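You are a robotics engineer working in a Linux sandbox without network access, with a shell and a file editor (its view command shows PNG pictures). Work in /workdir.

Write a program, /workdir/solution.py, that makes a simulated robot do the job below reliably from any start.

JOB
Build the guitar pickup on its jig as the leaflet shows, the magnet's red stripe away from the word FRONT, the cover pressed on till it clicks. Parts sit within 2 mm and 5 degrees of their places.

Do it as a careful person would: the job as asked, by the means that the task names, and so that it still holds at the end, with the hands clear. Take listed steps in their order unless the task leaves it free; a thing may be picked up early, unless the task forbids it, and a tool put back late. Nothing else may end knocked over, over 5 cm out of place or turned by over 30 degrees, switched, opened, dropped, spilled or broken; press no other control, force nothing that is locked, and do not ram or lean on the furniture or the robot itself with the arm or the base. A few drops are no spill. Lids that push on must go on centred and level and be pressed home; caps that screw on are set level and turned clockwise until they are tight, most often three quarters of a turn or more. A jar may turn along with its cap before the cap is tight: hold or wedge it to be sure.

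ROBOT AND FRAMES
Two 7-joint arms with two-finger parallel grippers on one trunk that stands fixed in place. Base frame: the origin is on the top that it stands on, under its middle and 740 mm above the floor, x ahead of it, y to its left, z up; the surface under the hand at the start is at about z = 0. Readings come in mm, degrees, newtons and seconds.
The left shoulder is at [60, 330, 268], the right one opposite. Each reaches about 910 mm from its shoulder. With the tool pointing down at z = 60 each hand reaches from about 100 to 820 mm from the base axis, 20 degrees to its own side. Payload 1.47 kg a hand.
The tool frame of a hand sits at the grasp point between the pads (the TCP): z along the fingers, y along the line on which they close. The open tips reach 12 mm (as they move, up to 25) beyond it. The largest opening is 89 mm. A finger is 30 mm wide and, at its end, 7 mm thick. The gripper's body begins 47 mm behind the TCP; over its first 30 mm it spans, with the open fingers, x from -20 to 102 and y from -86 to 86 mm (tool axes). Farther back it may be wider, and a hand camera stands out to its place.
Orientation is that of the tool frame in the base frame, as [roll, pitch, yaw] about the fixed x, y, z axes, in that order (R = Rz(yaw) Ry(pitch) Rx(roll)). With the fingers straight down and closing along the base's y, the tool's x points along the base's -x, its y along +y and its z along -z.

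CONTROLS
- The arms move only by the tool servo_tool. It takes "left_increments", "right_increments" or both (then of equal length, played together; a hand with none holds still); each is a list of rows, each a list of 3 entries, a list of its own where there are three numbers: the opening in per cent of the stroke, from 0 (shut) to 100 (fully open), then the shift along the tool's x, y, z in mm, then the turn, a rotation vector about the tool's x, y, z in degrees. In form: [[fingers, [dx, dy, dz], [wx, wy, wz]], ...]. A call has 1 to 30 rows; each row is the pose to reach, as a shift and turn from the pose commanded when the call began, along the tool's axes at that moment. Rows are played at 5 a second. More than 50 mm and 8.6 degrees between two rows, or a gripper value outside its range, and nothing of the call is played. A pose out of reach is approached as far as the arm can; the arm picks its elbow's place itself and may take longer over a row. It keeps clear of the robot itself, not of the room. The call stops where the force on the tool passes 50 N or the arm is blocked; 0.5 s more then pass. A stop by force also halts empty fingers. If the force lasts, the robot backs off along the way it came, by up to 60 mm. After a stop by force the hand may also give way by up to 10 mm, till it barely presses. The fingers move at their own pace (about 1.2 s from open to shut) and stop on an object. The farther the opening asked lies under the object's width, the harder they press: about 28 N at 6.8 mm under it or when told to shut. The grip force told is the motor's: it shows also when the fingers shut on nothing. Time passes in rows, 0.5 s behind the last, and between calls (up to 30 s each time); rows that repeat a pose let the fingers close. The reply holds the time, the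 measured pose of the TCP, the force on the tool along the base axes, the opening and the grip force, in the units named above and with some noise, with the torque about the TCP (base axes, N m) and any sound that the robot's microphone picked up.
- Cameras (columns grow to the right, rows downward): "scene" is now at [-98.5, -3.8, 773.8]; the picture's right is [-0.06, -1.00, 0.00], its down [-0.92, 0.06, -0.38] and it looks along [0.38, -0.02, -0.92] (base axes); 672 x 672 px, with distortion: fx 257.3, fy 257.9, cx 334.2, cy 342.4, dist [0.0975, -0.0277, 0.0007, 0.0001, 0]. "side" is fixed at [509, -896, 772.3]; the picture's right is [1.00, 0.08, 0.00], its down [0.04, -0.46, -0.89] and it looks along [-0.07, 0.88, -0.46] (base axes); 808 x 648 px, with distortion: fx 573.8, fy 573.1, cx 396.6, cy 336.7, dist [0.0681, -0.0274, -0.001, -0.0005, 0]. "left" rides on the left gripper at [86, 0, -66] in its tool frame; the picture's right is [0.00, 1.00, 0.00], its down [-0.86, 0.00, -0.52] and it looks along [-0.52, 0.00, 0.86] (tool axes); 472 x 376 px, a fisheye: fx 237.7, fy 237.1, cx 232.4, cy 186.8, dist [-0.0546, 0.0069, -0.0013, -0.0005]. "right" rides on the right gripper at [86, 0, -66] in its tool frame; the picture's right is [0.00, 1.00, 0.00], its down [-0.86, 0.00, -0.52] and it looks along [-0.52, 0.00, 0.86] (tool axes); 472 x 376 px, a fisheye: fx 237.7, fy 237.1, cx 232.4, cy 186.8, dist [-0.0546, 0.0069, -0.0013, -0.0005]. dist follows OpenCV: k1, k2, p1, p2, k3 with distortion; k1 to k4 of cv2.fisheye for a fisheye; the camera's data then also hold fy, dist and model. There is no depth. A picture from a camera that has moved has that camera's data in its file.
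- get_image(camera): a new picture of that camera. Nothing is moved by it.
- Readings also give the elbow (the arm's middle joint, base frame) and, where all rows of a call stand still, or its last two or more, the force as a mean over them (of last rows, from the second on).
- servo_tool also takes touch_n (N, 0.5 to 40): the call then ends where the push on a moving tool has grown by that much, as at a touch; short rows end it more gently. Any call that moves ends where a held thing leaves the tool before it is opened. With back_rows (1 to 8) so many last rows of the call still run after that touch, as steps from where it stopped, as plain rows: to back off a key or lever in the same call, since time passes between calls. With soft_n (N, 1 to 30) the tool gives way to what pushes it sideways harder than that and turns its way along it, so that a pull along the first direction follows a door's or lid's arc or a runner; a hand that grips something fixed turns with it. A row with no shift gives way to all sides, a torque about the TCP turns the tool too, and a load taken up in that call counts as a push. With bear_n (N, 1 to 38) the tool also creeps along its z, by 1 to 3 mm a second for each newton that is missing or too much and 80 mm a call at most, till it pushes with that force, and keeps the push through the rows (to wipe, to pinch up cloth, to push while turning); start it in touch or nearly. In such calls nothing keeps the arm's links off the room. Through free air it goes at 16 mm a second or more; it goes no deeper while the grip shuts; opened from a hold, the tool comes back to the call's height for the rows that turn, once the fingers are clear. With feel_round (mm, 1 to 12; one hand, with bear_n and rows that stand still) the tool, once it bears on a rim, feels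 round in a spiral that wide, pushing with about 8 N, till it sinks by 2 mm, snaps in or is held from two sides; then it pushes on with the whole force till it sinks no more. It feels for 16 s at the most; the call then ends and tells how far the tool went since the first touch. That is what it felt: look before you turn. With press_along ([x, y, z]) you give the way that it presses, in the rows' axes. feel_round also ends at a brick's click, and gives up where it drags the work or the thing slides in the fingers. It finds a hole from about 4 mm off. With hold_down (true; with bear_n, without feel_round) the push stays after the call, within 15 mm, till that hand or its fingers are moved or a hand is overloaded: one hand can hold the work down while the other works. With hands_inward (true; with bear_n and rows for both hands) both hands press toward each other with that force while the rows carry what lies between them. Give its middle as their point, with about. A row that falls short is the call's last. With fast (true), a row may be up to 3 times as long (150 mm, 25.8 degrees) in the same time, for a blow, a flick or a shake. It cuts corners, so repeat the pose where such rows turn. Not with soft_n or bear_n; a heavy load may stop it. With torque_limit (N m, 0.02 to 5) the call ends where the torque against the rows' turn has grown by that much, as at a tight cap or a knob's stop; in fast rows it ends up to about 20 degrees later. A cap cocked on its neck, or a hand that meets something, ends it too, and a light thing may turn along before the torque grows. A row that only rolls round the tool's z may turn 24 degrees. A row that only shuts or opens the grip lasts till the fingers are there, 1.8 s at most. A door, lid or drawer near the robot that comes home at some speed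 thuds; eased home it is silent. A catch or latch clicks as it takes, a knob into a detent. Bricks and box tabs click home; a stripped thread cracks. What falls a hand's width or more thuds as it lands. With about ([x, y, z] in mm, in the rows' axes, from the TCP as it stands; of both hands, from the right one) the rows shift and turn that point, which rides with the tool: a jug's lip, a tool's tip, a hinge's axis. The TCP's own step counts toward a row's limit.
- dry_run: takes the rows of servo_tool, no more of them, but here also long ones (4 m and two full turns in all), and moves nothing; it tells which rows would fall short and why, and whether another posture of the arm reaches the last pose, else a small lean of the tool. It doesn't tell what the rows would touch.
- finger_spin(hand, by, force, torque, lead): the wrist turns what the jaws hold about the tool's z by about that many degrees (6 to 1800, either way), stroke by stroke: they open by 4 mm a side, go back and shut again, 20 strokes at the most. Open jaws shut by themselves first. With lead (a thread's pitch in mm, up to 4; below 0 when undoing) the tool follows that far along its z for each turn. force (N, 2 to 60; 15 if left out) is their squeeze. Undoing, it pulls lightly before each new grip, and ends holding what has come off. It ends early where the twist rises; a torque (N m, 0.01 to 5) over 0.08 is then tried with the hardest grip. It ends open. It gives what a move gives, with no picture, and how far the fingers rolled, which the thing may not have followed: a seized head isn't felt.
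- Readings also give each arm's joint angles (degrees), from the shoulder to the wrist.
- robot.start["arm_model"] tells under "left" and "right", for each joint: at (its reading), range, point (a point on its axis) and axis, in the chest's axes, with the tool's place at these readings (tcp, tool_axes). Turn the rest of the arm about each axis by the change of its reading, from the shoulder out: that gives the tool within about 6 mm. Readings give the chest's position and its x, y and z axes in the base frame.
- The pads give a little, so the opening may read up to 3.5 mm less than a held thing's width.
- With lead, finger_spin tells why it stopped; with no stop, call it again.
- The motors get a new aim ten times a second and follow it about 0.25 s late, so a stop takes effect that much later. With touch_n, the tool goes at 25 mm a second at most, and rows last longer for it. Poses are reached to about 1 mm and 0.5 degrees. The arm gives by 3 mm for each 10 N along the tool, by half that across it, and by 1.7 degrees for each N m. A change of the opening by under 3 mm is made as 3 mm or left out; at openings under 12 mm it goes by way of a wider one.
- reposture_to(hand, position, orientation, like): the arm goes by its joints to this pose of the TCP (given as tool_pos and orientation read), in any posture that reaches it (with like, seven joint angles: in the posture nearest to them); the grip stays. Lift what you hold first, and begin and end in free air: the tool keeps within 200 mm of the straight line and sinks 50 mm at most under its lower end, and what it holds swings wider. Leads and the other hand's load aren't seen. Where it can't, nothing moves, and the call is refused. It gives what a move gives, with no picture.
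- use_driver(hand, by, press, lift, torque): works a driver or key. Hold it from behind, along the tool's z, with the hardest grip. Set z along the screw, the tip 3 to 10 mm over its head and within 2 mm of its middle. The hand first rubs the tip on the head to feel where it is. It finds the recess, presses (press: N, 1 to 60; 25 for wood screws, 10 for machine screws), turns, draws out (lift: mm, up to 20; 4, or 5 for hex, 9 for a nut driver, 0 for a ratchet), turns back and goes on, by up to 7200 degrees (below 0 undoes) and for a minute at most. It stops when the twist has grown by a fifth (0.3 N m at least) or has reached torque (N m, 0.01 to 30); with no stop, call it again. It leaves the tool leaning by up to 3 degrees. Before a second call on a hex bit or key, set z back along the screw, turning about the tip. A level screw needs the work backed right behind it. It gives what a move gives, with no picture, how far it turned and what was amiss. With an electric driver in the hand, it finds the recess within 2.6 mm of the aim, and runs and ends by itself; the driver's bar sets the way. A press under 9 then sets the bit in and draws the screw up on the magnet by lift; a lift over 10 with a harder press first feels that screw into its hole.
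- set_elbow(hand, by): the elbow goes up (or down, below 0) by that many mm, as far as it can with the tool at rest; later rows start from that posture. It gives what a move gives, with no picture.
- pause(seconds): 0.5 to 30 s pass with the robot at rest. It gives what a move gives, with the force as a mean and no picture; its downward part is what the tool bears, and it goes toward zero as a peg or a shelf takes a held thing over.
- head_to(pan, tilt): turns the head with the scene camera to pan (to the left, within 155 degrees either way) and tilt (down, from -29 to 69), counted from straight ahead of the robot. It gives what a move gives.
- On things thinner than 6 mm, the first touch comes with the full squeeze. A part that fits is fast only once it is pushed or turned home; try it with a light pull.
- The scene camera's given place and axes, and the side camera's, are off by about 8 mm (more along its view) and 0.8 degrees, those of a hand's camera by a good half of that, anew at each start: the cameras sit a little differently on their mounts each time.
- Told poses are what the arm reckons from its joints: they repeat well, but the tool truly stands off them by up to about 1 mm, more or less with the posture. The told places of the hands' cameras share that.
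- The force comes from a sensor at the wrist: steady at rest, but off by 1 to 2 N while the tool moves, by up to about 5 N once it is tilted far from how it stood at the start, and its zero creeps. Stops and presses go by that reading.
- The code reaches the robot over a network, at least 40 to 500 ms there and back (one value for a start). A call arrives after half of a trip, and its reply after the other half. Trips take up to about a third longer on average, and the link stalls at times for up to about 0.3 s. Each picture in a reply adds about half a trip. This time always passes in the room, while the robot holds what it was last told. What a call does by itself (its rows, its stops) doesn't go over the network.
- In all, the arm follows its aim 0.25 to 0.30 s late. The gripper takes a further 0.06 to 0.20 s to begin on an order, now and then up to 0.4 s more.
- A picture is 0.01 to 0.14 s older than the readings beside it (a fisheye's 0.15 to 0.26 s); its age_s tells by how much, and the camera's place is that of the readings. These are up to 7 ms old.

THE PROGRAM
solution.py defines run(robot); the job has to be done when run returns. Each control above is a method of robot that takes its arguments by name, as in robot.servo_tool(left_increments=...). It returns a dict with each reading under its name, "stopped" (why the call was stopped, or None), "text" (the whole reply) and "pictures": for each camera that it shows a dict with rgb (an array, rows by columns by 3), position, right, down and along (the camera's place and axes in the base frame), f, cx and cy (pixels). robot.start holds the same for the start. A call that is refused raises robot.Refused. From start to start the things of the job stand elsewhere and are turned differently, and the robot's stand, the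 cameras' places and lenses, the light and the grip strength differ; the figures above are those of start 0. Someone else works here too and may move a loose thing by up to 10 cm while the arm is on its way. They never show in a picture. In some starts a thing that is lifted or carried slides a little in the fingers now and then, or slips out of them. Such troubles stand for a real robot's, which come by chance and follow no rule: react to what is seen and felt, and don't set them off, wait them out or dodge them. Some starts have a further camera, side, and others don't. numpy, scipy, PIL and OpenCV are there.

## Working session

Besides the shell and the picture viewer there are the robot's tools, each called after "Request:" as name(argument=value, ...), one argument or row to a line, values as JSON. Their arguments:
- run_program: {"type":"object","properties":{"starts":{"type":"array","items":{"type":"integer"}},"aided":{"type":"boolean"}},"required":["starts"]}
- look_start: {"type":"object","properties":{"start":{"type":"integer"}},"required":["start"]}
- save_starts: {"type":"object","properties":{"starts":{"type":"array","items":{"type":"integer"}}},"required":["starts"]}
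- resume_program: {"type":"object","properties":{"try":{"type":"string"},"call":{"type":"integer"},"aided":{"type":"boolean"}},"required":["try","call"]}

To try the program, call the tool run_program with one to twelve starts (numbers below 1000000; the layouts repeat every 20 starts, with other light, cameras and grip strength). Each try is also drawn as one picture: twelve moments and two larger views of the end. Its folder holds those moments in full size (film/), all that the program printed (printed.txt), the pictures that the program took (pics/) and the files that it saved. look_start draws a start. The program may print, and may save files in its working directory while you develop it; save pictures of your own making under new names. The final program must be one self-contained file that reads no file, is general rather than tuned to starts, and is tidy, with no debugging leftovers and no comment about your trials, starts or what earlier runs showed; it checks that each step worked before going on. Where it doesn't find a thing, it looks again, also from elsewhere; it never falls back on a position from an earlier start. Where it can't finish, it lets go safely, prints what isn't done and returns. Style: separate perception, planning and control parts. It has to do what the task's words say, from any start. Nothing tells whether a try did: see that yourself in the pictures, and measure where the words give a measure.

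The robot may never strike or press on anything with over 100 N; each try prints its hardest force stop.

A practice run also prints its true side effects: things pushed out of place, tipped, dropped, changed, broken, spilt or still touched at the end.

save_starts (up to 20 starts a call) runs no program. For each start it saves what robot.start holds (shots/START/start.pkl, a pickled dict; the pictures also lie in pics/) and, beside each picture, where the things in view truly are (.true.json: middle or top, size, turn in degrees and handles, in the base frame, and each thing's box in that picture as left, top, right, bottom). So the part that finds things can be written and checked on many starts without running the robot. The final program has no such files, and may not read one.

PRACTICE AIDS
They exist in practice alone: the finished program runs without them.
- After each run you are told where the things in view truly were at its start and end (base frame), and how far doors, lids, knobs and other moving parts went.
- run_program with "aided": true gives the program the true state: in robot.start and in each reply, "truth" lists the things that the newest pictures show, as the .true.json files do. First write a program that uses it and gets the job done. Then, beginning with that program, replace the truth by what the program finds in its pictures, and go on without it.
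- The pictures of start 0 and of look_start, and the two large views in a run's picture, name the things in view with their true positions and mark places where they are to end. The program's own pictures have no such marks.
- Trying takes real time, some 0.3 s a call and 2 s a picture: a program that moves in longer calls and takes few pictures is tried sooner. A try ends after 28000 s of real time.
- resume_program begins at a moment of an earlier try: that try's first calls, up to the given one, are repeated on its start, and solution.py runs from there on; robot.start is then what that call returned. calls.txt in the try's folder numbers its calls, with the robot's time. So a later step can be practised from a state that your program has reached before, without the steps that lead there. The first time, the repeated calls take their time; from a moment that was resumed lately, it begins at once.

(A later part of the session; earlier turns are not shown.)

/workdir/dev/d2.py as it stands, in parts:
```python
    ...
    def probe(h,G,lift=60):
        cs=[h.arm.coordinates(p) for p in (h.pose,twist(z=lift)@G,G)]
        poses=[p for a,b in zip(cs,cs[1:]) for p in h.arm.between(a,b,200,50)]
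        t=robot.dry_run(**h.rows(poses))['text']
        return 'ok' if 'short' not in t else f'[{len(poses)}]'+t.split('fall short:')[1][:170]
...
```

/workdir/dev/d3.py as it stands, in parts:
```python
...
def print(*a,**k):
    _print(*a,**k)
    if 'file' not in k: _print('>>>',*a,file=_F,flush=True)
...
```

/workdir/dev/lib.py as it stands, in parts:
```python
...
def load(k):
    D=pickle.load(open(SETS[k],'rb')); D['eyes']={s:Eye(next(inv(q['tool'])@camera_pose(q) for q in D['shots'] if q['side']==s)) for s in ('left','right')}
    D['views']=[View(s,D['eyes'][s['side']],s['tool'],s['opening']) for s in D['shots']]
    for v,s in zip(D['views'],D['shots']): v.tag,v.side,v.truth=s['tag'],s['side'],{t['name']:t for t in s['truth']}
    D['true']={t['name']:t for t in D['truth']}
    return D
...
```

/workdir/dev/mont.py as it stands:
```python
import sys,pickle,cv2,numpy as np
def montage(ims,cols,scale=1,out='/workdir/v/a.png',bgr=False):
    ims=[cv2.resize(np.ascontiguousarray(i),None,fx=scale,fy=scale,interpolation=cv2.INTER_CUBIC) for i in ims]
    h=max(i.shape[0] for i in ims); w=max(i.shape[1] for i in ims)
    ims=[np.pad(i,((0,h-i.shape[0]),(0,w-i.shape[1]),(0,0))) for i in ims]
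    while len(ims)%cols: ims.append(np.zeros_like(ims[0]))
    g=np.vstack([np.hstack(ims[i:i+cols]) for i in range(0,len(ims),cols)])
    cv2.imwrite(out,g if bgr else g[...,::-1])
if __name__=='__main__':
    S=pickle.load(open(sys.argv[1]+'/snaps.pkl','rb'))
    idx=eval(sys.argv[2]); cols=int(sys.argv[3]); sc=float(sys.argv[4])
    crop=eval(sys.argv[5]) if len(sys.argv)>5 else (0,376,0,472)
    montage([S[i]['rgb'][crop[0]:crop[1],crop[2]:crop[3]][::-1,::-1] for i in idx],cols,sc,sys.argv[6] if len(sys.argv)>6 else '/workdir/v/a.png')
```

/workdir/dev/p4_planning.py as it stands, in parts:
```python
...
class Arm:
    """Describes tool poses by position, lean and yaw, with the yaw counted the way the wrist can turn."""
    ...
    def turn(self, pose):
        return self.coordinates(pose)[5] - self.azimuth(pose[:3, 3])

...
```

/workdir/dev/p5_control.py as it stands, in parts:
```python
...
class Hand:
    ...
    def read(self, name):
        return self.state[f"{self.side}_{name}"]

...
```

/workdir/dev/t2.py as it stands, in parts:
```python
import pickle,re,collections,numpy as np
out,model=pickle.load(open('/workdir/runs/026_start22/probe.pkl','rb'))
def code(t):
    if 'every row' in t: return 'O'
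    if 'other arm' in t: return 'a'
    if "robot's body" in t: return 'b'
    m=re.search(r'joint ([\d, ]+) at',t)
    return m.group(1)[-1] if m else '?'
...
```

```bash
cd /workdir/dev; cat p5_control.py; cat d3.py
```

```text
# ======================================================================================== control

class Hand:
    """One arm with its gripper and camera. Its poses are in the frame that the calibration makes common."""

    def __init__(self, robot, side):
        self.robot, self.side, self.state = robot, side, robot.start
        self.arm = Arm(robot.start["arm_model"][side]["point"][0])
        self.outward = 1 if side == "left" else -1
        self.home = pointing_down(300, 420 * self.outward, 280, -90 * self.outward)
        self.eye = Eye(inv(self.told) @ camera_pose(robot.start["pictures"][side]))
        self.asked, self.load, self.heard = FULL_OPENING, None, ""

    def read(self, name):
        return self.state[f"{self.side}_{name}"]

    @property
    def told(self):
        return frame(Rotation.from_euler("xyz", self.read("orientation"), degrees=True).as_matrix(), self.read("tool_pos"))

    @property
    def pose(self):
        return self.eye.shift @ self.told

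    @property
    def opening(self):
        return self.read("gripper_width")

    @property
    def force(self):
        return np.array(self.read("force"))

    @property
    def at_home(self):
        return gap(self.pose, self.home)[0] < 20

    def holds(self, width):
        return abs(self.opening - width) < 3.5 and self.read("gripper_force") > 5

    def rows(self, poses):
        here, percent = inv(self.pose), float(np.clip(100 * self.asked / FULL_OPENING, 0, 100))
        changes = (untwist(here @ pose).tolist() for pose in poses)
        return {f"{self.side}_increments": [[percent, change[:3], change[3:]] for change in changes]}

    def play(self, poses, **options):
        """Plays the poses as one call and tells why it stopped, if it did."""
        try:
            self.state = self.robot.servo_tool(**self.rows(poses), **options)
        except self.robot.Refused as refusal:
            raise Trouble(f"the {self.side} arm refused a move: {refusal}") from refusal
        self.heard += str(self.state.get("heard", ""))
        return self.state["stopped"]

    def can_follow(self, way):
        """Asks the robot whether the arm gets along a way."""
        poses = [pose for a, b in zip(way, way[1:]) for pose in self.arm.between(a, b, 200, 50)]
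        try:
            return "short" not in self.robot.dry_run(**self.rows(poses[:30]))["text"]
        except self.robot.Refused:
            return False

    def follow(self, way, step=35):
        for start, end in zip(way, way[1:]):
            poses = self.arm.between(start, end, step, 7.5) if norm(end - start) > 1 else []
            for begin in range(0, len(poses), 18):
                chunk = poses[begin:begin + 18]
                stopped = self.play(chunk + chunk[-1:])
                if stopped or gap(self.pose, chunk[-1])[0] > 8:
                    raise Trouble(f"the {self.side} hand did not get through ({stopped})")

    def line(self, goal, step=8.0, **options):
        """Moves straight to a pose nearby, and tells why it stopped, if it did."""
        start = self.pose
        change = untwist(inv(start) @ goal)
        count = math.ceil(min(max(norm(change[:3]) / step, norm(change[3:]) / 6, 1), 29))
        return self.play([start @ twist(*change * min(k / count, 1)) for k in range(1, count + 2)], **options)

    def unwind(self):
        """Lifts the hand a little and rolls the wrist away from the stop that it is nearer to."""
        model = self.robot.start["arm_model"][self.side]
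        sense = np.dot(model["axis"][6], model["tool_axes"][2])
        self.line(twist(-20, 0, 20) @ self.pose @ twist(rz=-math.copysign(70, sense * self.read("joint angles")[6])))

    def grip(self, opening):
        if abs(opening - self.asked) > 0.5:
            self.asked = opening
            self.play([self.pose] * 5)

    def lower(self, goal, direction, limit=3.0):
        """Steps along the direction to the goal, correcting sideways; tells whether it was pushed back first."""
        rest = self.force
        for _ in range(40):
            here = self.pose
            miss = goal[:3, 3] - here[:3, 3]
            left = miss @ direction
            if left < 0.7:
                return False
            step = 0.45 * (miss - left * direction) + direction * left / max(1, round(left / 1.5 - 0.2))
            turn = 0.45 * untwist(inv(here) @ goal)[3:]
            if self.play([twist(*step) @ here @ twist(0, 0, 0, *turn)]) or (rest - self.force) @ direction > limit:
                return True
        return True

    def look(self):
        picture = self.robot.get_image(camera=self.side)["pictures"][self.side]
        return View(picture, self.eye, self.told, self.opening)


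class Builder:
    """Does the job, checking each step and trying again where one has not worked."""

    ATTEMPTS = 10

    def __init__(self, robot):
        self.hands = [Hand(robot, "right"), Hand(robot, "left")]
        self.lead = self.hands[0]
        self.scene, self.clicked = Scene(), False

    # ---- getting about

    def way(self, hand, goal, opening=None):
        boxes = hand_boxes(hand.opening if opening is None else opening)
        boxes, margin = (boxes, 12) if hand.load is None else (np.vstack([boxes, hand.load.box]), 8)
        return hand.arm.route(hand.pose, goal, boxes, Obstacles(self.scene), self.scene.jig[:3, 3], margin)

    def travel(self, hand, goal):
        way = self.way(hand, goal)
        if way is None:
            raise Trouble(f"there is no clear way for the {hand.side} hand")
        hand.follow(way, 35 if hand.load is None else 15)

    def park(self, hand):
        if not hand.at_home:
            self.travel(hand, hand.home)

    def make_room(self, hand):
        for other in self.hands:
            if other is not hand:
                self.park(other)

    def reach(self, offer):
        """Takes a hand to the start of the best option that it can carry out; returns both, or None."""
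        offers = {hand: sorted(offer(hand)) for hand in self.hands}
        able = [hand for hand in self.hands if offers[hand]]
        for hand in sorted(able, key=lambda hand: offers[hand][0].cost + 45 * (hand is not self.lead)):
            self.make_room(hand)
            failed = []
            for option in offers[hand]:
                if len(failed) > 20 or any(option.resembles(other) for other in failed):
                    continue
                narrow = option.opening < FULL_OPENING
                way = self.way(hand, option.poses[0], option.opening if narrow else None)
                if way and hand.can_follow(way + [hand.arm.coordinates(pose) for pose in option.poses[1:]]):
                    if narrow:
                        hand.grip(option.opening)
                    hand.follow(way)
                    hand.grip(option.opening)
                    self.lead = hand
                    return hand, option
                failed.append(option)
        return None

    def look_at(self, point, stances, count):
        """Pictures of a point from several sides."""
        views, obstacles = [], Obstacles(self.scene)
        while len(views) < count and self.reach(lambda hand: outlooks(hand.arm, hand.pose, point, stances, obstacles, views)):
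            views.append(self.lead.look())
        return views

    # ---- getting to know the scene

    def find_jig(self):
        """Looks down with both hands, from one place after another, till the jig shows."""
        for hand in self.hands:
            hand.unwind()
        for x, y, z in ((220, 150, 230), (280, 130, 290), (200, 230, 290)):
            for hand in sorted(self.hands, key=lambda hand: hand.pose[1, 3] * hand.outward):
                goal = pointing_down(x, y * hand.outward, z, 180)
                hand.follow([hand.arm.coordinates(hand.pose), hand.arm.coordinates(goal)])
            views = [hand.look() for hand in self.hands]
            self.scene.jig = find_jig(views)
            if self.scene.jig is not None:
                return views
        raise Trouble("the jig is not to be seen")

    def touch_jig(self, hand):
        """The height of the jig's foot as this arm tells it, from a touch on the pad."""
        tips, jig = tip_reach(20), self.scene.jig
        above = [jig @ pointing_down(0, 0, JIG_PAD + tips + 12, yaw) for yaw in (90, -90)]
        self.travel(hand, min(above, key=lambda pose: hand.arm.strain(pose) + abs(hand.arm.turn(pose) - hand.arm.turn(hand.pose))))
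        hand.grip(20)
        start = hand.pose
        if not hand.line(twist(z=-18) @ start, 1.5, touch_n=3):
            raise Trouble("the jig's pad is not where it seems to be")
        height = hand.pose[2, 3] - tips - JIG_PAD
        hand.line(twist(z=10) @ start)
        hand.grip(FULL_OPENING)
        return height

    def calibrate(self, hand, overview):
        """Finds how the hand's camera sits and how the arm is off, from a round of pictures of the jig."""
        self.make_room(hand)
        jig, views = self.scene.jig.copy(), [overview]
        jig[2, 3] = self.touch_jig(hand)
        for turn, back, z in ((135, 10, 82), (90, 0, 190), (45, 10, 82), (-45, 10, 82), (-90, 0, 190), (-135, 10, 82)):
            yaw = hand.arm.azimuth(jig[:3, 3]) - turn * hand.outward
            self.travel(hand, pointing_down(*jig[:2, 3], z, yaw) @ twist(back))
            views.append(hand.look())
        told = calibrate(JIG, jig, views)
        if hand is self.hands[0]:
            self.scene.move_jig(twist(*told[:2, 3], BOARD_TOP, rz=heading(told)))
        hand.eye.shift = twist(*(self.scene.jig - told)[:3, 3])
        if np.mean([agreement(JIG, self.scene.jig, view) for view in views]) < 0.55:
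            raise Trouble(f"the {hand.side} camera's pictures do not agree")
        return [view for view in views if view.tool[2, 3] > 150]

    def survey(self):
        scene, overviews = self.scene, self.find_jig()
        for view in overviews:
            view.balance(board_grey(view, scene.jig))
        scene.sight_room(overviews)
        views = [view for hand, overview in zip(self.hands, overviews) for view in self.calibrate(hand, overview)]
        self.lead = self.hands[-1]
        scene.sight_room(views)
        for part in (MAGNET, COVER, CREAM, BASEPLATE, BLACK):
            scene.seek(part, views)

    def find(self, part, near):
        """Looks for a part from higher up, first where it was last, then all round the jig."""
        views = self.look_at(near, WIDE, 2)
        places = [apply(self.scene.jig, np.array([x, y, 0])) for x, y in ((0, -90), (-150, 0), (0, 120), (150, 0))]
        while not (views and self.scene.seek(part, views)):
            if not places:
                raise Trouble(f"the {part.name} is not to be seen")
            views += self.look_at(places.pop(), WIDE, 2)

    def examine(self, part):
        """Measures a loose part from close by; it and its neighbours are looked for again if they have been moved."""
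        scene = self.scene
        for lost in [other for other in PARTS if other not in scene.loose and other not in scene.fitted]:
            self.find(lost, scene.jig[:3, 3])
        for _ in range(4):
            point = scene.middle(part)
            costs = {hand: min([option.cost for option in fittings(hand.arm, scene, part)], default=1000) for hand in self.hands}
            self.lead = min(self.hands, key=lambda hand: costs[hand] + 10 * (hand is not self.lead))
            views = self.look_at(point, CLOSE, 2)
            if len(views) == 2 and scene.measure(part, views):
                for other in scene.missing(views[-1]):
                    if other is not part:
                        self.find(other, scene.middle(other))
                return
            self.find(part, point)
        raise Trouble(f"the {part.name} cannot be made out")

    # ---- handling the parts

    def take(self, hand, move):
        """Grips the part that the hand stands over, and lifts it."""
        scene, part = self.scene, move.part
        if not scene.confirm(part, hand.look()):
            raise Trouble(f"the {part.name} has been moved")
        pose = scene.loose[part]
        grasp = pose @ move.tool
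        if hand.line(grasp @ twist(z=-5), 2.5, touch_n=6):
            raise Trouble(f"the fingers met something above the {part.name}")
        hand.lower(grasp, grasp[:3, 2])
        if gap(hand.pose, grasp)[0] > 2.2:
            raise Trouble(f"the fingers met something beside the {part.name}")
        hand.grip(max(move.width - 8, 0))
        if not hand.holds(move.width):
            raise Trouble(f"the fingers missed the {part.name}")
        hand.load = Load(part, scene.loose.pop(part), hand.look())
        lowest = apply(hand.pose, corners(hand.load.box))[:, 2].min()
        if hand.line(twist(z=max(38 - lowest, part.entry + 4)) @ hand.pose, 4):
            raise Trouble(f"the {part.name} did not come up")

    def lay(self, hand, target):
        goal = target @ inv(hand.load.pose)
        self.travel(hand, twist(z=25) @ goal)
        if not hand.line(twist(z=8) @ goal, 2.5, touch_n=5):
            hand.lower(twist(z=-4) @ goal, -UP, 2.0)

    def insert(self, hand, move):
        """Lowers the part over its guides; where it stands on them, lifts it and aims a little aside."""
        scene, load, part = self.scene, hand.load, move.part
        turn, above = inv(scene.seat(part)) @ move.target, twist(z=part.entry + 6)
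        self.travel(hand, above @ move.target @ inv(load.pose))
        misses = []
        while len(misses) < 7:
            view = hand.look()
            if not (hand.holds(move.width) and load.follow(view)):
                raise Trouble(f"the {part.name} has slipped")
            scene.sight_jig([view], [(part.shape, hand.pose @ load.pose)])
            target = scene.seat(part) @ turn
            centred = target @ inv(load.pose)
            goal = centred @ twist(*next_aim(misses))
            hand.line(twist(z=part.entry + 4) @ goal)
            hand.lower(twist(z=-2.5) @ goal, -UP)
            if (hand.pose @ load.pose - target)[2, 3] < part.slack:
                return
            misses.append((inv(centred) @ hand.pose)[:2, 3])
            hand.line(twist(z=(above @ goal - hand.pose)[2, 3]) @ hand.pose, 3)
        raise Trouble(f"the {part.name} does not go in")

    def release(self, hand, opening):
        """Opens the fingers and draws them back; what they held is then expected where it was let go."""
        if hand.load is not None:
            self.scene.loose[hand.load.part], hand.load = hand.pose @ hand.load.pose, None
        hand.grip(opening)
        hand.line(hand.pose @ twist(z=-28), 6)

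    def carry_out(self, hand, move):
        origin = self.scene.loose[move.part]
        try:
            self.take(hand, move)
            if move.fits:
                self.insert(hand, move)
            else:
                self.lay(hand, move.target)
        except Trouble:
            if hand.load is not None and hand.holds(move.width):
                self.put_back(hand, origin)
            raise
        finally:
            self.release(hand, move.opening)

    def put_back(self, hand, origin):
        """Sets the load down where it came from or, failing that, straight below."""
        try:
            self.lay(hand, origin)
        except Trouble:
            hand.line(twist(z=-apply(hand.pose, corners(hand.load.box))[:, 2].min()) @ hand.pose, 3, touch_n=4)

    def start_move(self, part):
        """Takes a hand to the part: to fit it, else to lay it handier, else to take a neighbour out of its way."""
        scene = self.scene
        neighbours = sorted((other for other in scene.loose if other is not part),
                            key=lambda other: norm(scene.middle(other) - scene.middle(part)))
        found = (self.reach(lambda hand: fittings(hand.arm, scene, part)) or
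                 self.reach(lambda hand: layings(hand.arm, scene, part)))
        for other in neighbours[:2]:
            if not found and norm(scene.middle(other) - scene.middle(part)) < 90:
                self.examine(other)
                found = self.reach(lambda hand: layings(hand.arm, scene, other))
        if not found:
            raise Trouble(f"the {part.name} lies out of the hands' reach")
        return found[0], found[1].move

    def touch_down(self, spot, opening):
        """Sets the finger tips down on a spot, with the pads along its x axis; returns the hand and its aim."""
        poses = [spot @ pointing_down(0, 0, tip_reach(opening), yaw) for yaw in (0, 180)]
        found = self.reach(lambda hand: [Option(hand.arm.strain(pose), [twist(z=15) @ pose, pose], opening)
                                         for pose in poses if hand.arm.strain(pose) < math.inf])
        if not found:
            raise Trouble("the jig lies out of the hands' reach")
        hand, on = found[0], found[1].poses[-1]
        hand.line(twist(z=7) @ on)
        hand.lower(twist(z=-3) @ on, -UP, 2.0)
        return hand, on

    def stroke_magnet(self, end):
        """Slides the magnet off the stop that its end lies on, with the finger tips on its top."""
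        top = self.scene.seat(MAGNET) @ twist(end, 0, 7)
        hand = self.touch_down(top, 0)[0]
        start = hand.pose
        hand.play([twist(*(-end * way * top[:3, 0])) @ start for way in (0, 0, 0, 1.2, 2.4, 3.6, 3.6)], bear_n=5)
        hand.line(twist(z=25) @ hand.pose, 5)

    def check(self, part):
        """Looks whether the part sits in its place; if it does not, it counts as loose there."""
        for _ in range(3):
            views = self.look_at(apply(self.scene.seat(part), part.shape.middle), CLOSE, 2)
            offset = self.scene.offset(part, views) if views else None
            if offset is not None and (abs(offset) < part.tolerance).all():
                return self.scene.note_fitted(part, views)
            self.scene.loose[part] = self.scene.seat(part) @ twist(*([] if offset is None else offset))
            if part is not MAGNET or offset is None or abs(offset[1]) > 1.5 or abs(offset[4]) < 1.5:
                break
            self.stroke_magnet(-np.sign(offset[4]))
        raise Trouble(f"the {part.name} does not sit right")

    def press_cover(self):
        """Presses on the cover's long rims with the finger tips till it clicks."""
        hand, aim = self.touch_down(self.scene.pose(COVER) @ twist(z=COVER.shape.bounds[1, 2] + 1), 24)
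        hand.heard = ""
        for force in (24, 31, 38):
            hand.play([twist(z=(hand.pose - aim)[2, 3]) @ aim] * 4, bear_n=force)
            self.clicked = self.clicked or "snap" in hand.heard
            if self.clicked:
                break
        hand.line(twist(z=30) @ hand.pose, 4)
        self.check(COVER)
        if not self.clicked:
            raise Trouble("the cover has not clicked")

    def fit(self, part):
        for _ in range(self.ATTEMPTS):
            try:
                if part not in self.scene.fitted:
                    self.examine(part)
                    hand, move = self.start_move(part)
                    self.carry_out(hand, move)
                    if not move.fits:
                        continue
                    self.check(part)
                if part is COVER:
                    self.press_cover()
                return
            except Trouble as trouble:
                print(f"Trying again: {trouble}.")
        raise Trouble(f"the {part.name} could not be fitted")

    def build(self):
        try:
            self.survey()
            for part in PARTS:
                self.fit(part)
        except Trouble as trouble:
            undone = [f"the {part.name} is not fitted" for part in PARTS if part not in self.scene.fitted]
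            print(f"Gave up, as {trouble}. Not done: {', '.join(undone + ['the cover is not pressed home'])}.")
        else:
            print("The pickup is built, and its cover has clicked.")
        if self.scene.jig is not None:
            for hand in self.hands:
                self.park(hand)


def run(robot):
    Builder(robot).build()

# ---- development logging
import pickle, time as _time, traceback as _tb
np.set_printoptions(suppress=True, precision=2, linewidth=220)
_LOG=dict(shots=[]); _T0=_time.time(); _N=[0]; _STATE=[None]
def _show(T): return np.round(np.r_[T[:3,3],Rotation.from_matrix(T[:3,:3]).as_euler('xyz',degrees=True)],1)
_F=open('log.txt','w')
def _p(*a): print(f'[{_N[0]} {_time.time()-_T0:.0f}s]',*a,flush=True,file=_F)
_print=print
def print(*a,**k):
    _print(*a,**k)
    if 'file' not in k: _print('>>>',*a,file=_F,flush=True)
def _wrap(cls,name,after=None,before=None):
    f=getattr(cls,name)
    def g(*a,**k):
        if before: before(*a,**k)
        r=f(*a,**k)
        if after: after(r,*a,**k)
        return r
    setattr(cls,name,g)
_NAMES={'baseplate':'pickup baseplate','magnet':'bar magnet','black bobbin':'black coil bobbin','cream bobbin':'cream coil bobbin','cover':'pickup cover'}
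def _tr(part):
    for t in (_STATE[0] or []):
        if t['name']==_NAMES[part.name]: return f"true {t['centre']} y{t['yaw']} t{t['tilt']}"
    return ''
def _played(r,h,poses,**k):
    _N[0]+=1
    if r and 'touch_n' not in k or h.state.get('heard'): _p('  play',h.side,'stopped',r,'heard',h.state.get('heard'),_show(h.pose),h.force)
    elif r: _p('  touch',h.side,_show(h.pose),h.force)
    if 'bear_n' in k: _p('  bear',k,_show(h.pose),h.force)
_wrap(Hand,'play',_played)
def _dry(r,h,way):
    _N[0]+=1
    if not r: _p('  dry run fails',h.side,way[-1])
_wrap(Hand,'can_follow',_dry)
def _look(self):
    o=self.robot.get_image(camera=self.side); p=o['pictures'][self.side]; _N[0]+=1; _STATE[0]=o.get('truth')
    v=View(p,self.eye,self.told,self.opening); v.id=len(_LOG['shots'])
    _LOG['shots'].append(dict(p,side=self.side,tool=self.told,opening=self.opening,truth=o.get('truth'),call=_N[0]))
    return v
Hand.look=_look
def _leaf(s): return (s.room[0][1]@twist(rx=LEAFLET_SLOPE),2*s.room[0][0].bounds[1,0]-30) if s.room else None
def _ids(views): return [v.id for v in views]
def _pose(s,p): return (_show(s.pose(p)),) if p in s.loose or p in s.fitted else ()
_wrap(Scene,'seek',lambda r,s,p,v,n=None:_p('seek',p.name,r,_ids(v),*_pose(s,p),_tr(p)))
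_wrap(Scene,'measure',lambda r,s,p,v:_p('measure',p.name,r,_ids(v),*_pose(s,p),[round(s.shows(p,s.pose(p),w),2) for w in v],_tr(p)))
_wrap(Scene,'confirm',lambda r,s,p,v:_p('confirm',p.name,r,v.id,*_pose(s,p),round(s.shows(p,s.pose(p),v),2),_tr(p)))
_wrap(Scene,'missing',lambda r,s,v:r and _p('missing',[p.name for p in r],v.id))
_wrap(Scene,'sight_jig',lambda r,s,v,o=():_p('  jig',_ids(v),_show(s.jig)))
_wrap(Scene,'sight_room',lambda r,s,v:_p('room',_show(s.jig),_show(s.board),s.room and (_show(_leaf(s)[0]),_leaf(s)[1])))
def _seated(r,s,p,v):
    seat=s.seat(p); o=s.things(p); pose=refine(p.shape,seat,v,[2,2,2,3,3,3],(4,3,2,2,1.5),o)
    _p('offset',p.name,r is not None,_ids(v),untwist(inv(seat)@pose),[round(s.shows(p,pose,w),2) for w in v],np.array([colouring(w,p.shape,pose,pose[None],o)[0] for w in v]),_tr(p))
_wrap(Scene,'offset',_seated)
_wrap(Load,'__init__',lambda r,l,p,pose,v:_p('  load',v.id,_show(l.pose),'unbound',_show(l.unbound),'prior',_show(inv(v.tool)@pose),round(l.fit(v,l.SIDEWAYS,(1.5,))[0],2)))
_wrap(Load,'follow',lambda r,l,v:_p('  follow',r,v.id,_show(l.pose),'unbound',_show(l.fit(v,l.ANY_WAY,(3,2,1.5))[1]),'side',_show(l.fit(v,l.SIDEWAYS,(3,2,1.5))[1]),round(l.fit(v,l.SIDEWAYS,(3,2,1.5))[0],2),_tr(l.part)))
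_wrap(Builder,'calibrate',lambda r,b,h,o:_p('calibrated',h.side,_show(h.eye.mount),untwist(h.eye.shift)[:3],h.eye.grey))
_wrap(Builder,'start_move',lambda r,b,p:_p('MOVE',r[0].side,r[1].part.name,'fit' if r[1].fits else 'LAY',_show(r[1].tool),r[1].opening,'to',_show(r[1].target)))
_wrap(Builder,'find',None,lambda b,p,n:_p('find',p.name,n))
_wrap(Builder,'release',None,lambda b,h,o:_p('  release',_show(h.pose@h.load.pose) if h.load else None,h.opening,h.read('gripper_force')))
_wrap(Hand,'lower',lambda r,h,g,d,l=3:_p('  lower',r,untwist(inv(g)@h.pose),h.force,h.opening))
def run(robot):
    b=Builder(robot)
    try: b.build()
    except Exception: print(_tb.format_exc())
    _LOG['eyes']={h.side:(h.eye.mount,h.eye.shift,h.eye.grey) for h in b.hands}
    _LOG['scene']=dict(jig=b.scene.jig,board=b.scene.board,leaflet=_leaf(b.scene),fitted={p.name:v for p,v in b.scene.fitted.items()},loose={p.name:v for p,v in b.scene.loose.items()})
    pickle.dump(_LOG,open('log.pkl','wb')); _p('END t',b.lead.state['t'])
```

View /workdir/start0/pics/000_scene.png

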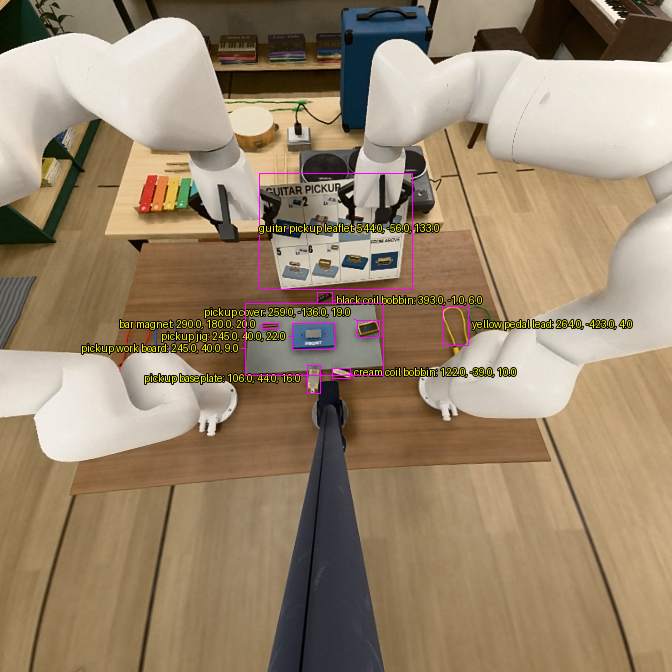

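```bash
cd /workdir/dev; cat lib.py s11.py lg.py sm.py d4.py; ls ../runs | tail -30
```

```text
import sys,pickle,os,glob,time
for _f in os.environ.get('PARTS','p1_geometry p2_models p3_vision p3b_search p4_planning').split():
    exec(compile(open(f'/workdir/dev/{_f}.py').read(),f'/workdir/dev/{_f}.py','exec'))
sys.path.insert(0,'/workdir/dev')
from mont import montage
np.set_printoptions(suppress=True,precision=2,linewidth=200)
def show(T): return np.round(np.r_[T[:3,3],Rotation.from_matrix(T[:3,:3]).as_euler('xyz',degrees=True)],1)
SETS={int(p.split('start')[1].split('/')[0])%20:p for p in sorted(glob.glob('/workdir/runs/01[2-8]*/data.pkl'))}
NAMES={'baseplate':'pickup baseplate','magnet':'bar magnet','black':'black coil bobbin','cream':'cream coil bobbin','cover':'pickup cover'}
def load(k):
    D=pickle.load(open(SETS[k],'rb')); D['eyes']={s:Eye(next(inv(q['tool'])@camera_pose(q) for q in D['shots'] if q['side']==s)) for s in ('left','right')}
    D['views']=[View(s,D['eyes'][s['side']],s['tool'],s['opening']) for s in D['shots']]
    for v,s in zip(D['views'],D['shots']): v.tag,v.side,v.truth=s['tag'],s['side'],{t['name']:t for t in s['truth']}
    D['true']={t['name']:t for t in D['truth']}
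    return D
def overlay(view,things,zoom=6,pad=12,others=(),box=None,dots=True,gain=1.0,size=None):
    pts=[view.outline(s,p,[o for o in [*things,*others] if o[0] is not s or o[1] is not p])[1] for s,p in things]
    allp=np.vstack(pts+[view.project(things[0][1][None,:3,3])])
    if box is None:
        lo=np.maximum(allp.min(0)-pad,0).astype(int); hi=(allp.max(0)+pad).astype(int)
    else: lo,hi=np.array(box[:2]),np.array(box[2:])
    lo=np.minimum(lo,[460,364]); hi=np.maximum(hi,lo+4)
    im=np.clip(255*(view.image[lo[1]:hi[1],lo[0]:hi[0]]/255)**(1/gain),0,255).astype(np.uint8)
    if size: zoom=size/max(im.shape[:2])
    im=cv2.resize(im,None,fx=zoom,fy=zoom,interpolation=cv2.INTER_CUBIC)
    if dots:
      for k,p in enumerate(pts):
        for q in p:
            cv2.circle(im,tuple(np.round(((q-lo+0.5)*zoom-0.5)*16).astype(int)),14,[(0,255,0),(255,0,255),(0,255,255),(255,255,0),(255,0,0)][k%5],-1,cv2.LINE_AA,4)
    return np.ascontiguousarray(im[::-1,::-1])
def loadcal(k):
    D=load(k); cal=pickle.load(open('/workdir/dev/cal.pkl','rb'))[k]
    J=cal['right'][0]; J=twist(*J[:2,3],BOARD_TOP,rz=heading(J))
    for s in cal:
        D['eyes'][s].mount=cal[s][1]; D['eyes'][s].shift=twist(*(J-cal[s][0])[:3,3])
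    D['jig']=J
    return D
SH=dict(baseplate=baseplate_shape(),magnet=magnet_shape(),black=bobbin_shape('black'),cream=bobbin_shape('cream'),cover=cover_shape())
def loadfull(k):
    D=loadcal(k); J=D['jig']
    for v in D['views'][:2]: v.eye.grey=board_grey(v,J)
    D['wide']=[v for v in D['views'] if v.tag=='over' or v.tool[2,3]>150]
    D['board']=find_board(D['wide'],J); D['sup']=[(BOARD,D['board']),(JIG,J)]
    return D
exec(open('/workdir/dev/lib.py').read())
R=pickle.load(open('/workdir/dev/poses.pkl','rb')); PT=dict(zip(SH,PARTS)); arms={'L':Arm((60,330)),'R':Arm((60,-330))}
for k in eval(sys.argv[1]):
    if k not in SETS: continue
    D=loadfull(k); S=Scene(); S.jig,S.board=D['jig'],D['board']; S.leaflet=find_leaflet(D['wide'],S.board); t0=time.time(); msg=f'{k:2d}'
    for p in (MAGNET,COVER,CREAM,BASEPLATE,BLACK):
        if not S.seek(p,D['wide']): msg+=f' NOTFOUND {p.name}'
    t1=time.time()
    for n,p in PT.items():
        vs=[v for v in D['views'] if v.tag==NAMES[n]]
        ok=S.measure(p,vs)
        if not ok: S.seek(p,vs[1:]); msg+=' (moved)'
        m=twist(*p.shape.middle); e=min((untwist(inv(R[k,n]@m)@S.loose[p]@m@twist(rz=a)) for a in p.turns),key=lambda e:norm(e[3:]))
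        msg+=f' | {n[:5]} t{tilt(S.loose[p]):.0f}'+(f' ERR{e}' if norm(e[:3])>1.3 or norm(e[3:])>7 else '')
        gone=[q.name for v in vs for q in S.missing(v)]
        if gone: msg+=f' gone{gone}'
        o={a:fittings(arm,S,p) for a,arm in arms.items()}
        if not any(o.values()): o={a:layings(arm,S,p) for a,arm in arms.items()}; msg+=' LAY'
        msg+=' '+'/'.join(f'{min(v).cost:.0f}' if v else '-' for v in o.values())
        del S.loose[p]; S.fitted[p]=inv(S.jig)@S.seat(p)
    print(msg,f'{t1-t0:.0f}+{time.time()-t1:.0f}s',flush=True)
exec(open('/workdir/dev/lib.py').read())
PT={p.name.split()[0]:p for p in PARTS}
def loadlog(run):
    L=pickle.load(open(glob.glob(f'/workdir/runs/{run}*/log.pkl')[0],'rb'))
    eyes={s:Eye(*e) for s,e in L['eyes'].items()}
    V=[View(s,eyes[s['side']],s['tool'],s['opening']) for s in L['shots']]
    for v,s in zip(V,L['shots']): v.truth={t['name']:t for t in s['truth'] or []}; v.call=s['call']
    S=Scene(); c=L['scene']; S.jig,S.board=c['jig'],c['board']; lf=c['leaflet']
    if lf is not None: S.room=[(leaflet_shape(lf[1]),lf[0]@twist(rx=-LEAFLET_SLOPE))]
    S.fitted={PT[n.split()[0]]:v for n,v in c['fitted'].items()}; S.loose={PT[n.split()[0]]:v for n,v in c['loose'].items()}
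    return V,S
def crop(v,point,r=45,size=380,things=(),gain=1.2):
    c=v.project(np.array([point],float))[0]; k=r*237/norm(v.camera[:3,3]-point)
    box=np.r_[np.maximum(c-k,0),c+k].astype(int)
    return overlay(v,list(things) or [(JIG,twist(*point))],box=box,dots=bool(things),size=size,gain=gain)
import sys,glob,re
import numpy as np
def arrs(l): return [np.array(a.replace(',',' ').split(),float) for a in re.findall(r'\[([-\d\s.,e+]+)\]',l[l.index(']')+1:])]
for f in sorted(glob.glob(f'/workdir/runs/{sys.argv[1]}*/log.txt')):
    L=open(f).read().split('\n'); out=[]; part=''; last=None; moves=[]; offs=[]
    for l in L:
        if not l: continue
        show=l.startswith('>>>') and 'is built' not in l or not l.startswith(('[','>>>'))
        if 'MOVE' in l: part=l.split()[4]; moves.append(l.split()[3][0]+':'+part[:3]+('*' if 'LAY' in l else ''))
        if ' load ' in l: last=arrs(l)[0]
        if ' follow ' in l:
            a=arrs(l)[0]; show=show or 'False' in l or (abs(a-last)>0.01).any()
            if show: l=l+f' was {last}'
            last=a
        if ' lower True' in l and arrs(l)[0][2]<(-6.6 if part=='magnet' else -5.5): show=True
        if ' play ' in l and 'heard snap' not in l: show=True
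        if re.search(r'(seek|measure|confirm|offset) [a-z ]+ False|missing|find ',l): show=True
        if ' offset ' in l and 'magnet' in l: offs.append(str(arrs(l)[1][[0,2,4]]))
        if show: out.append('    '+re.sub(r'\s+',' ',l)[:int(sys.argv[2]) if len(sys.argv)>2 else 200])
    print(f.split('/')[3],'OK' if any('is built' in l for l in L) else 'FAIL',' '.join(moves),'mag',*offs,'dry',sum('dry run' in l for l in L),'bear',sum(' bear ' in l for l in L),L[-2][:32])
    if out: print('\n'.join(out[:int(sys.argv[3]) if len(sys.argv)>3 else 14]))

def run(robot):
    import pickle
    b=Builder(robot); out=[]
    for hand in b.hands: hand.unwind()
    for hand in b.hands: hand.follow([hand.arm.coordinates(hand.pose), hand.arm.coordinates(hand.home)])
    for hand in b.hands:
        start=pointing_down(250,60,140,hand.arm.azimuth(np.array([250,60.,0])))
        hand.follow([hand.arm.coordinates(hand.pose), hand.arm.coordinates(start)])
        for x,y in [(96,233),(113,228),(70,170),(150,270),(100,90)]:
            for lean in (0,15,30,45,60):
                for phi in range(0,360,30):
                    for flip in ((0,180) if lean else (0,)):
                        g=twist(x,y,8,rz=phi)@twist(ry=lean)@pointing_down(0,0,22+15*math.tan(math.radians(lean)),flip)
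                        if abs(hand.arm.turn(g))>165: continue
                        C=hand.arm.coordinates; a=g@twist(z=-30); h=C(hand.pose); e=C(a)
                        way=[h,np.r_[h[:3],e[3:]],e,C(g),C(twist(z=30)@g)]
                        poses=[p for u,v in zip(way,way[1:]) for p in hand.arm.between(u,v,100,40)]
                        try: r=robot.dry_run(**hand.rows(poses)); t=r['text']
                        except robot.Refused as e: t='REF '+str(e); r={}
                        out.append((hand.side,x,y,lean,phi,flip,len(poses),t,g,hand.arm.strain(g),{k:v for k,v in r.items() if k not in('text','pictures')} if len(out)<50 else None))
        hand.follow([hand.arm.coordinates(hand.pose), hand.arm.coordinates(hand.home)])
    pickle.dump((out,robot.start['arm_model']),open('probe.pkl','wb'))
018_start34
018_start35
018_start36
018_start37
018_start39
019_start22
020_start14
021_start39
022_start39
023_start24
023_start39
024_start20
024_start21
024_start22
024_start23
024_start25
024_start26
024_start27
024_start28
024_start29
024_start34
025_start30
025_start31
025_start32
025_start33
025_start35
025_start36
025_start37
025_start38
026_start22
```

```bash
cd /workdir/dev; export OMP_NUM_THREADS=1 OPENBLAS_NUM_THREADS=1; cat > t6.py <<'E'
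exec(open('/workdir/dev/lib.py').read())
out,model=pickle.load(open('/workdir/runs/026_start22/probe.pkl','rb'))
import collections,re
c=collections.Counter(re.sub(r'[\d.]+','N',o[7])[:260] for o in out)
for k,v in c.most_common(12): print(v,k)
rows=[]
for side,x,y,lean,phi,flip,n,t,g,st,_ in out:
    arm=Arm((60,330 if side=='left' else -330))
    wrist=g[:2,3]-200*g[:2,2]; own=norm(wrist-arm.shoulder); other=norm(wrist-arm.shoulder*[1,-1]); outward=g[:2,3]-arm.shoulder
    lean_in=math.degrees(math.atan2(g[:2,2]@outward/norm(outward),-g[2,2]))
    rows.append((side=='left',own,other,lean_in,abs(arm.turn(g)),lean,norm(outward),'every row' in t))
R=np.array(rows,float)
for name,col,edges in (('own',1,[0,100,120,140,160,185,220,300,900]),('other',2,[0,100,120,140,160,185,220,300,900]),('turn',4,[0,100,130,148,155,160,166])):
    print(name)
    for a,b in zip(edges,edges[1:]):
        m=(R[:,col]>=a)&(R[:,col]<b)
        if name!='own': m&=R[:,1]>160
        if name!='other': m&=R[:,2]>160
        if name!='turn': m&=R[:,4]<148
        print('  ',a,b,m.sum(),round(R[m,7].mean(),2) if m.any() else '')
print('lean_in')
for a in range(-60,61,10):
    for lo,hi in ((0,250),(250,450),(450,900)):
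        m=(R[:,3]>=a)&(R[:,3]<a+10)&(R[:,1]>160)&(R[:,2]>160)&(R[:,4]<148)&(R[:,6]>lo)&(R[:,6]<hi)
        print(f'{a:4d} {m.sum():3d} {R[m,7].mean() if m.any() else -1:5.2f}',end=' |')
    print()
print(model['left'])
E
python t6.py
```

```text
315 every row is in reach
73 left hand would fall short: row N, N, N (row N: the arm would meet the robot's body; short by N mm and N degrees; no clear posture reaches the last pose from here)
60 right hand would fall short: row N, N, N (row N: the arm would meet the robot's body; short by N mm and N degrees; no clear posture reaches the last pose from here)
41 right hand would fall short: row N, N, N, N (row N: the arm would meet the other arm; short by N mm and N degrees; no clear posture reaches the last pose from here)
36 left hand would fall short: row N, N, N (row N: joint N, N at its end (N is at the shoulder); short by N mm and N degrees; no clear posture reaches the last pose from here)
32 right hand would fall short: row N, N, N (row N: the arm would meet the other arm; short by N mm and N degrees; no clear posture reaches the last pose from here)
26 left hand would fall short: row N, N, N, N, N (row N: the arm would meet the robot's body; short by N mm and N degrees; no clear posture reaches the last pose from here)
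19 right hand would fall short: row N, N, N (row N: the arm would meet the other arm; short by N mm and N degrees; no clear posture reaches the last pose from here; it does with the tool turned by [N, N, N] degrees about the base axes)
17 left hand would fall short: row N, N, N, N, N (row N: joint N at its end (N is at the shoulder); short by N mm and N degrees; no clear posture reaches the last pose from here)
16 right hand would fall short: row N, N, N, N, N (row N: the arm would meet the other arm; short by N mm and N degrees; no clear posture reaches the last pose from here)
15 right hand would fall short: row N, N, N, N (row N: the arm is stretched; short by N mm and N degrees; no clear posture reaches the last pose from here)
15 left hand would fall short: row N, N, N, N (row N: joint N, N at its end (N is at the shoulder); short by N mm and N degrees; no clear posture reaches the last pose from here)
own
   0 100 60 0.0
   100 120 56 0.0
   120 140 31 0.0
   140 160 40 0.02
   160 185 45 0.22
   185 220 59 0.41
   220 300 111 0.63
   300 900 306 0.58
other
   0 100 65 0.0
   100 120 54 0.0
   120 140 26 0.0
   140 160 33 0.06
   160 185 45 0.18
   185 220 56 0.46
   220 300 115 0.66
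   300 900 305 0.56
turn
   0 100 358 0.54
   100 130 115 0.44
   130 148 48 0.73
   148 155 30 0.33
   155 160 24 0.54
   160 166 7 0.86
lean_in
 -60  20  0.70 | -60   6  0.50 | -60   4  0.00 |
 -50  22  0.68 | -50   8  0.38 | -50  11  0.00 |
 -40  16  0.25 | -40   6  0.67 | -40   6  0.00 |
 -30  31  0.45 | -30  13  0.54 | -30   6  0.33 |
 -20  41  0.61 | -20  10  0.80 | -20   8  0.75 |
 -10  44  0.55 | -10  17  0.88 | -10  30  0.47 |
   0  28  0.61 |   0  15  0.73 |   0  19  0.32 |
  10  20  0.30 |  10  10  0.80 |  10  26  0.62 |
  20   8  0.00 |  20   8  0.62 |  20  30  0.70 |
  30   0 -1.00 |  30   2  1.00 |  30  14  0.86 |
  40   2  0.00 |  40   4  0.00 |  40  16  0.38 |
  50   0 -1.00 |  50   4  0.50 |  50  16  0.69 |
  60   0 -1.00 |  60   0 -1.00 |  60   0 -1.00 |
{'at': [-58.01, -34.9, 48.66, 132.64, 26.59, 73.88, 157.04], 'range': [[-175.0, 175.0], [-116.0, 118.0], [-175.0, 175.0], [-3.0, 181.0], [-175.0, 175.0], [-95.0, 178.0], [-175.0, 175.0]], 'point': [[60.0, 330.0, 0.0], [60.0, 330.0, 0.0], [-28.8, 187.8, 240.3], [19.7, 191.1, 260.2], [354.0, 294.8, 231.7], [354.0, 294.8, 231.7], [424.0, 324.3, 134.7]], 'axis': [[0.0, 0.0, -1.0], [-0.8481, 0.5298, 0.0], [0.3031, 0.4852, -0.8202], [-0.2339, 0.8722, 0.4296], [-0.8849, -0.374, 0.2777], [-0.3895, 0.921, -0.0006], [-0.0002, 0.0005, 1.0]], 'slides': [False, False, False, False, False, False, False], 'tcp': [424.0, 324.2, -15.1], 'tool_axes': [[-1.0, 0.0007, -0.0002], [0.0007, 1.0, -0.0005], [0.0002, -0.0005, -1.0]]}
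```

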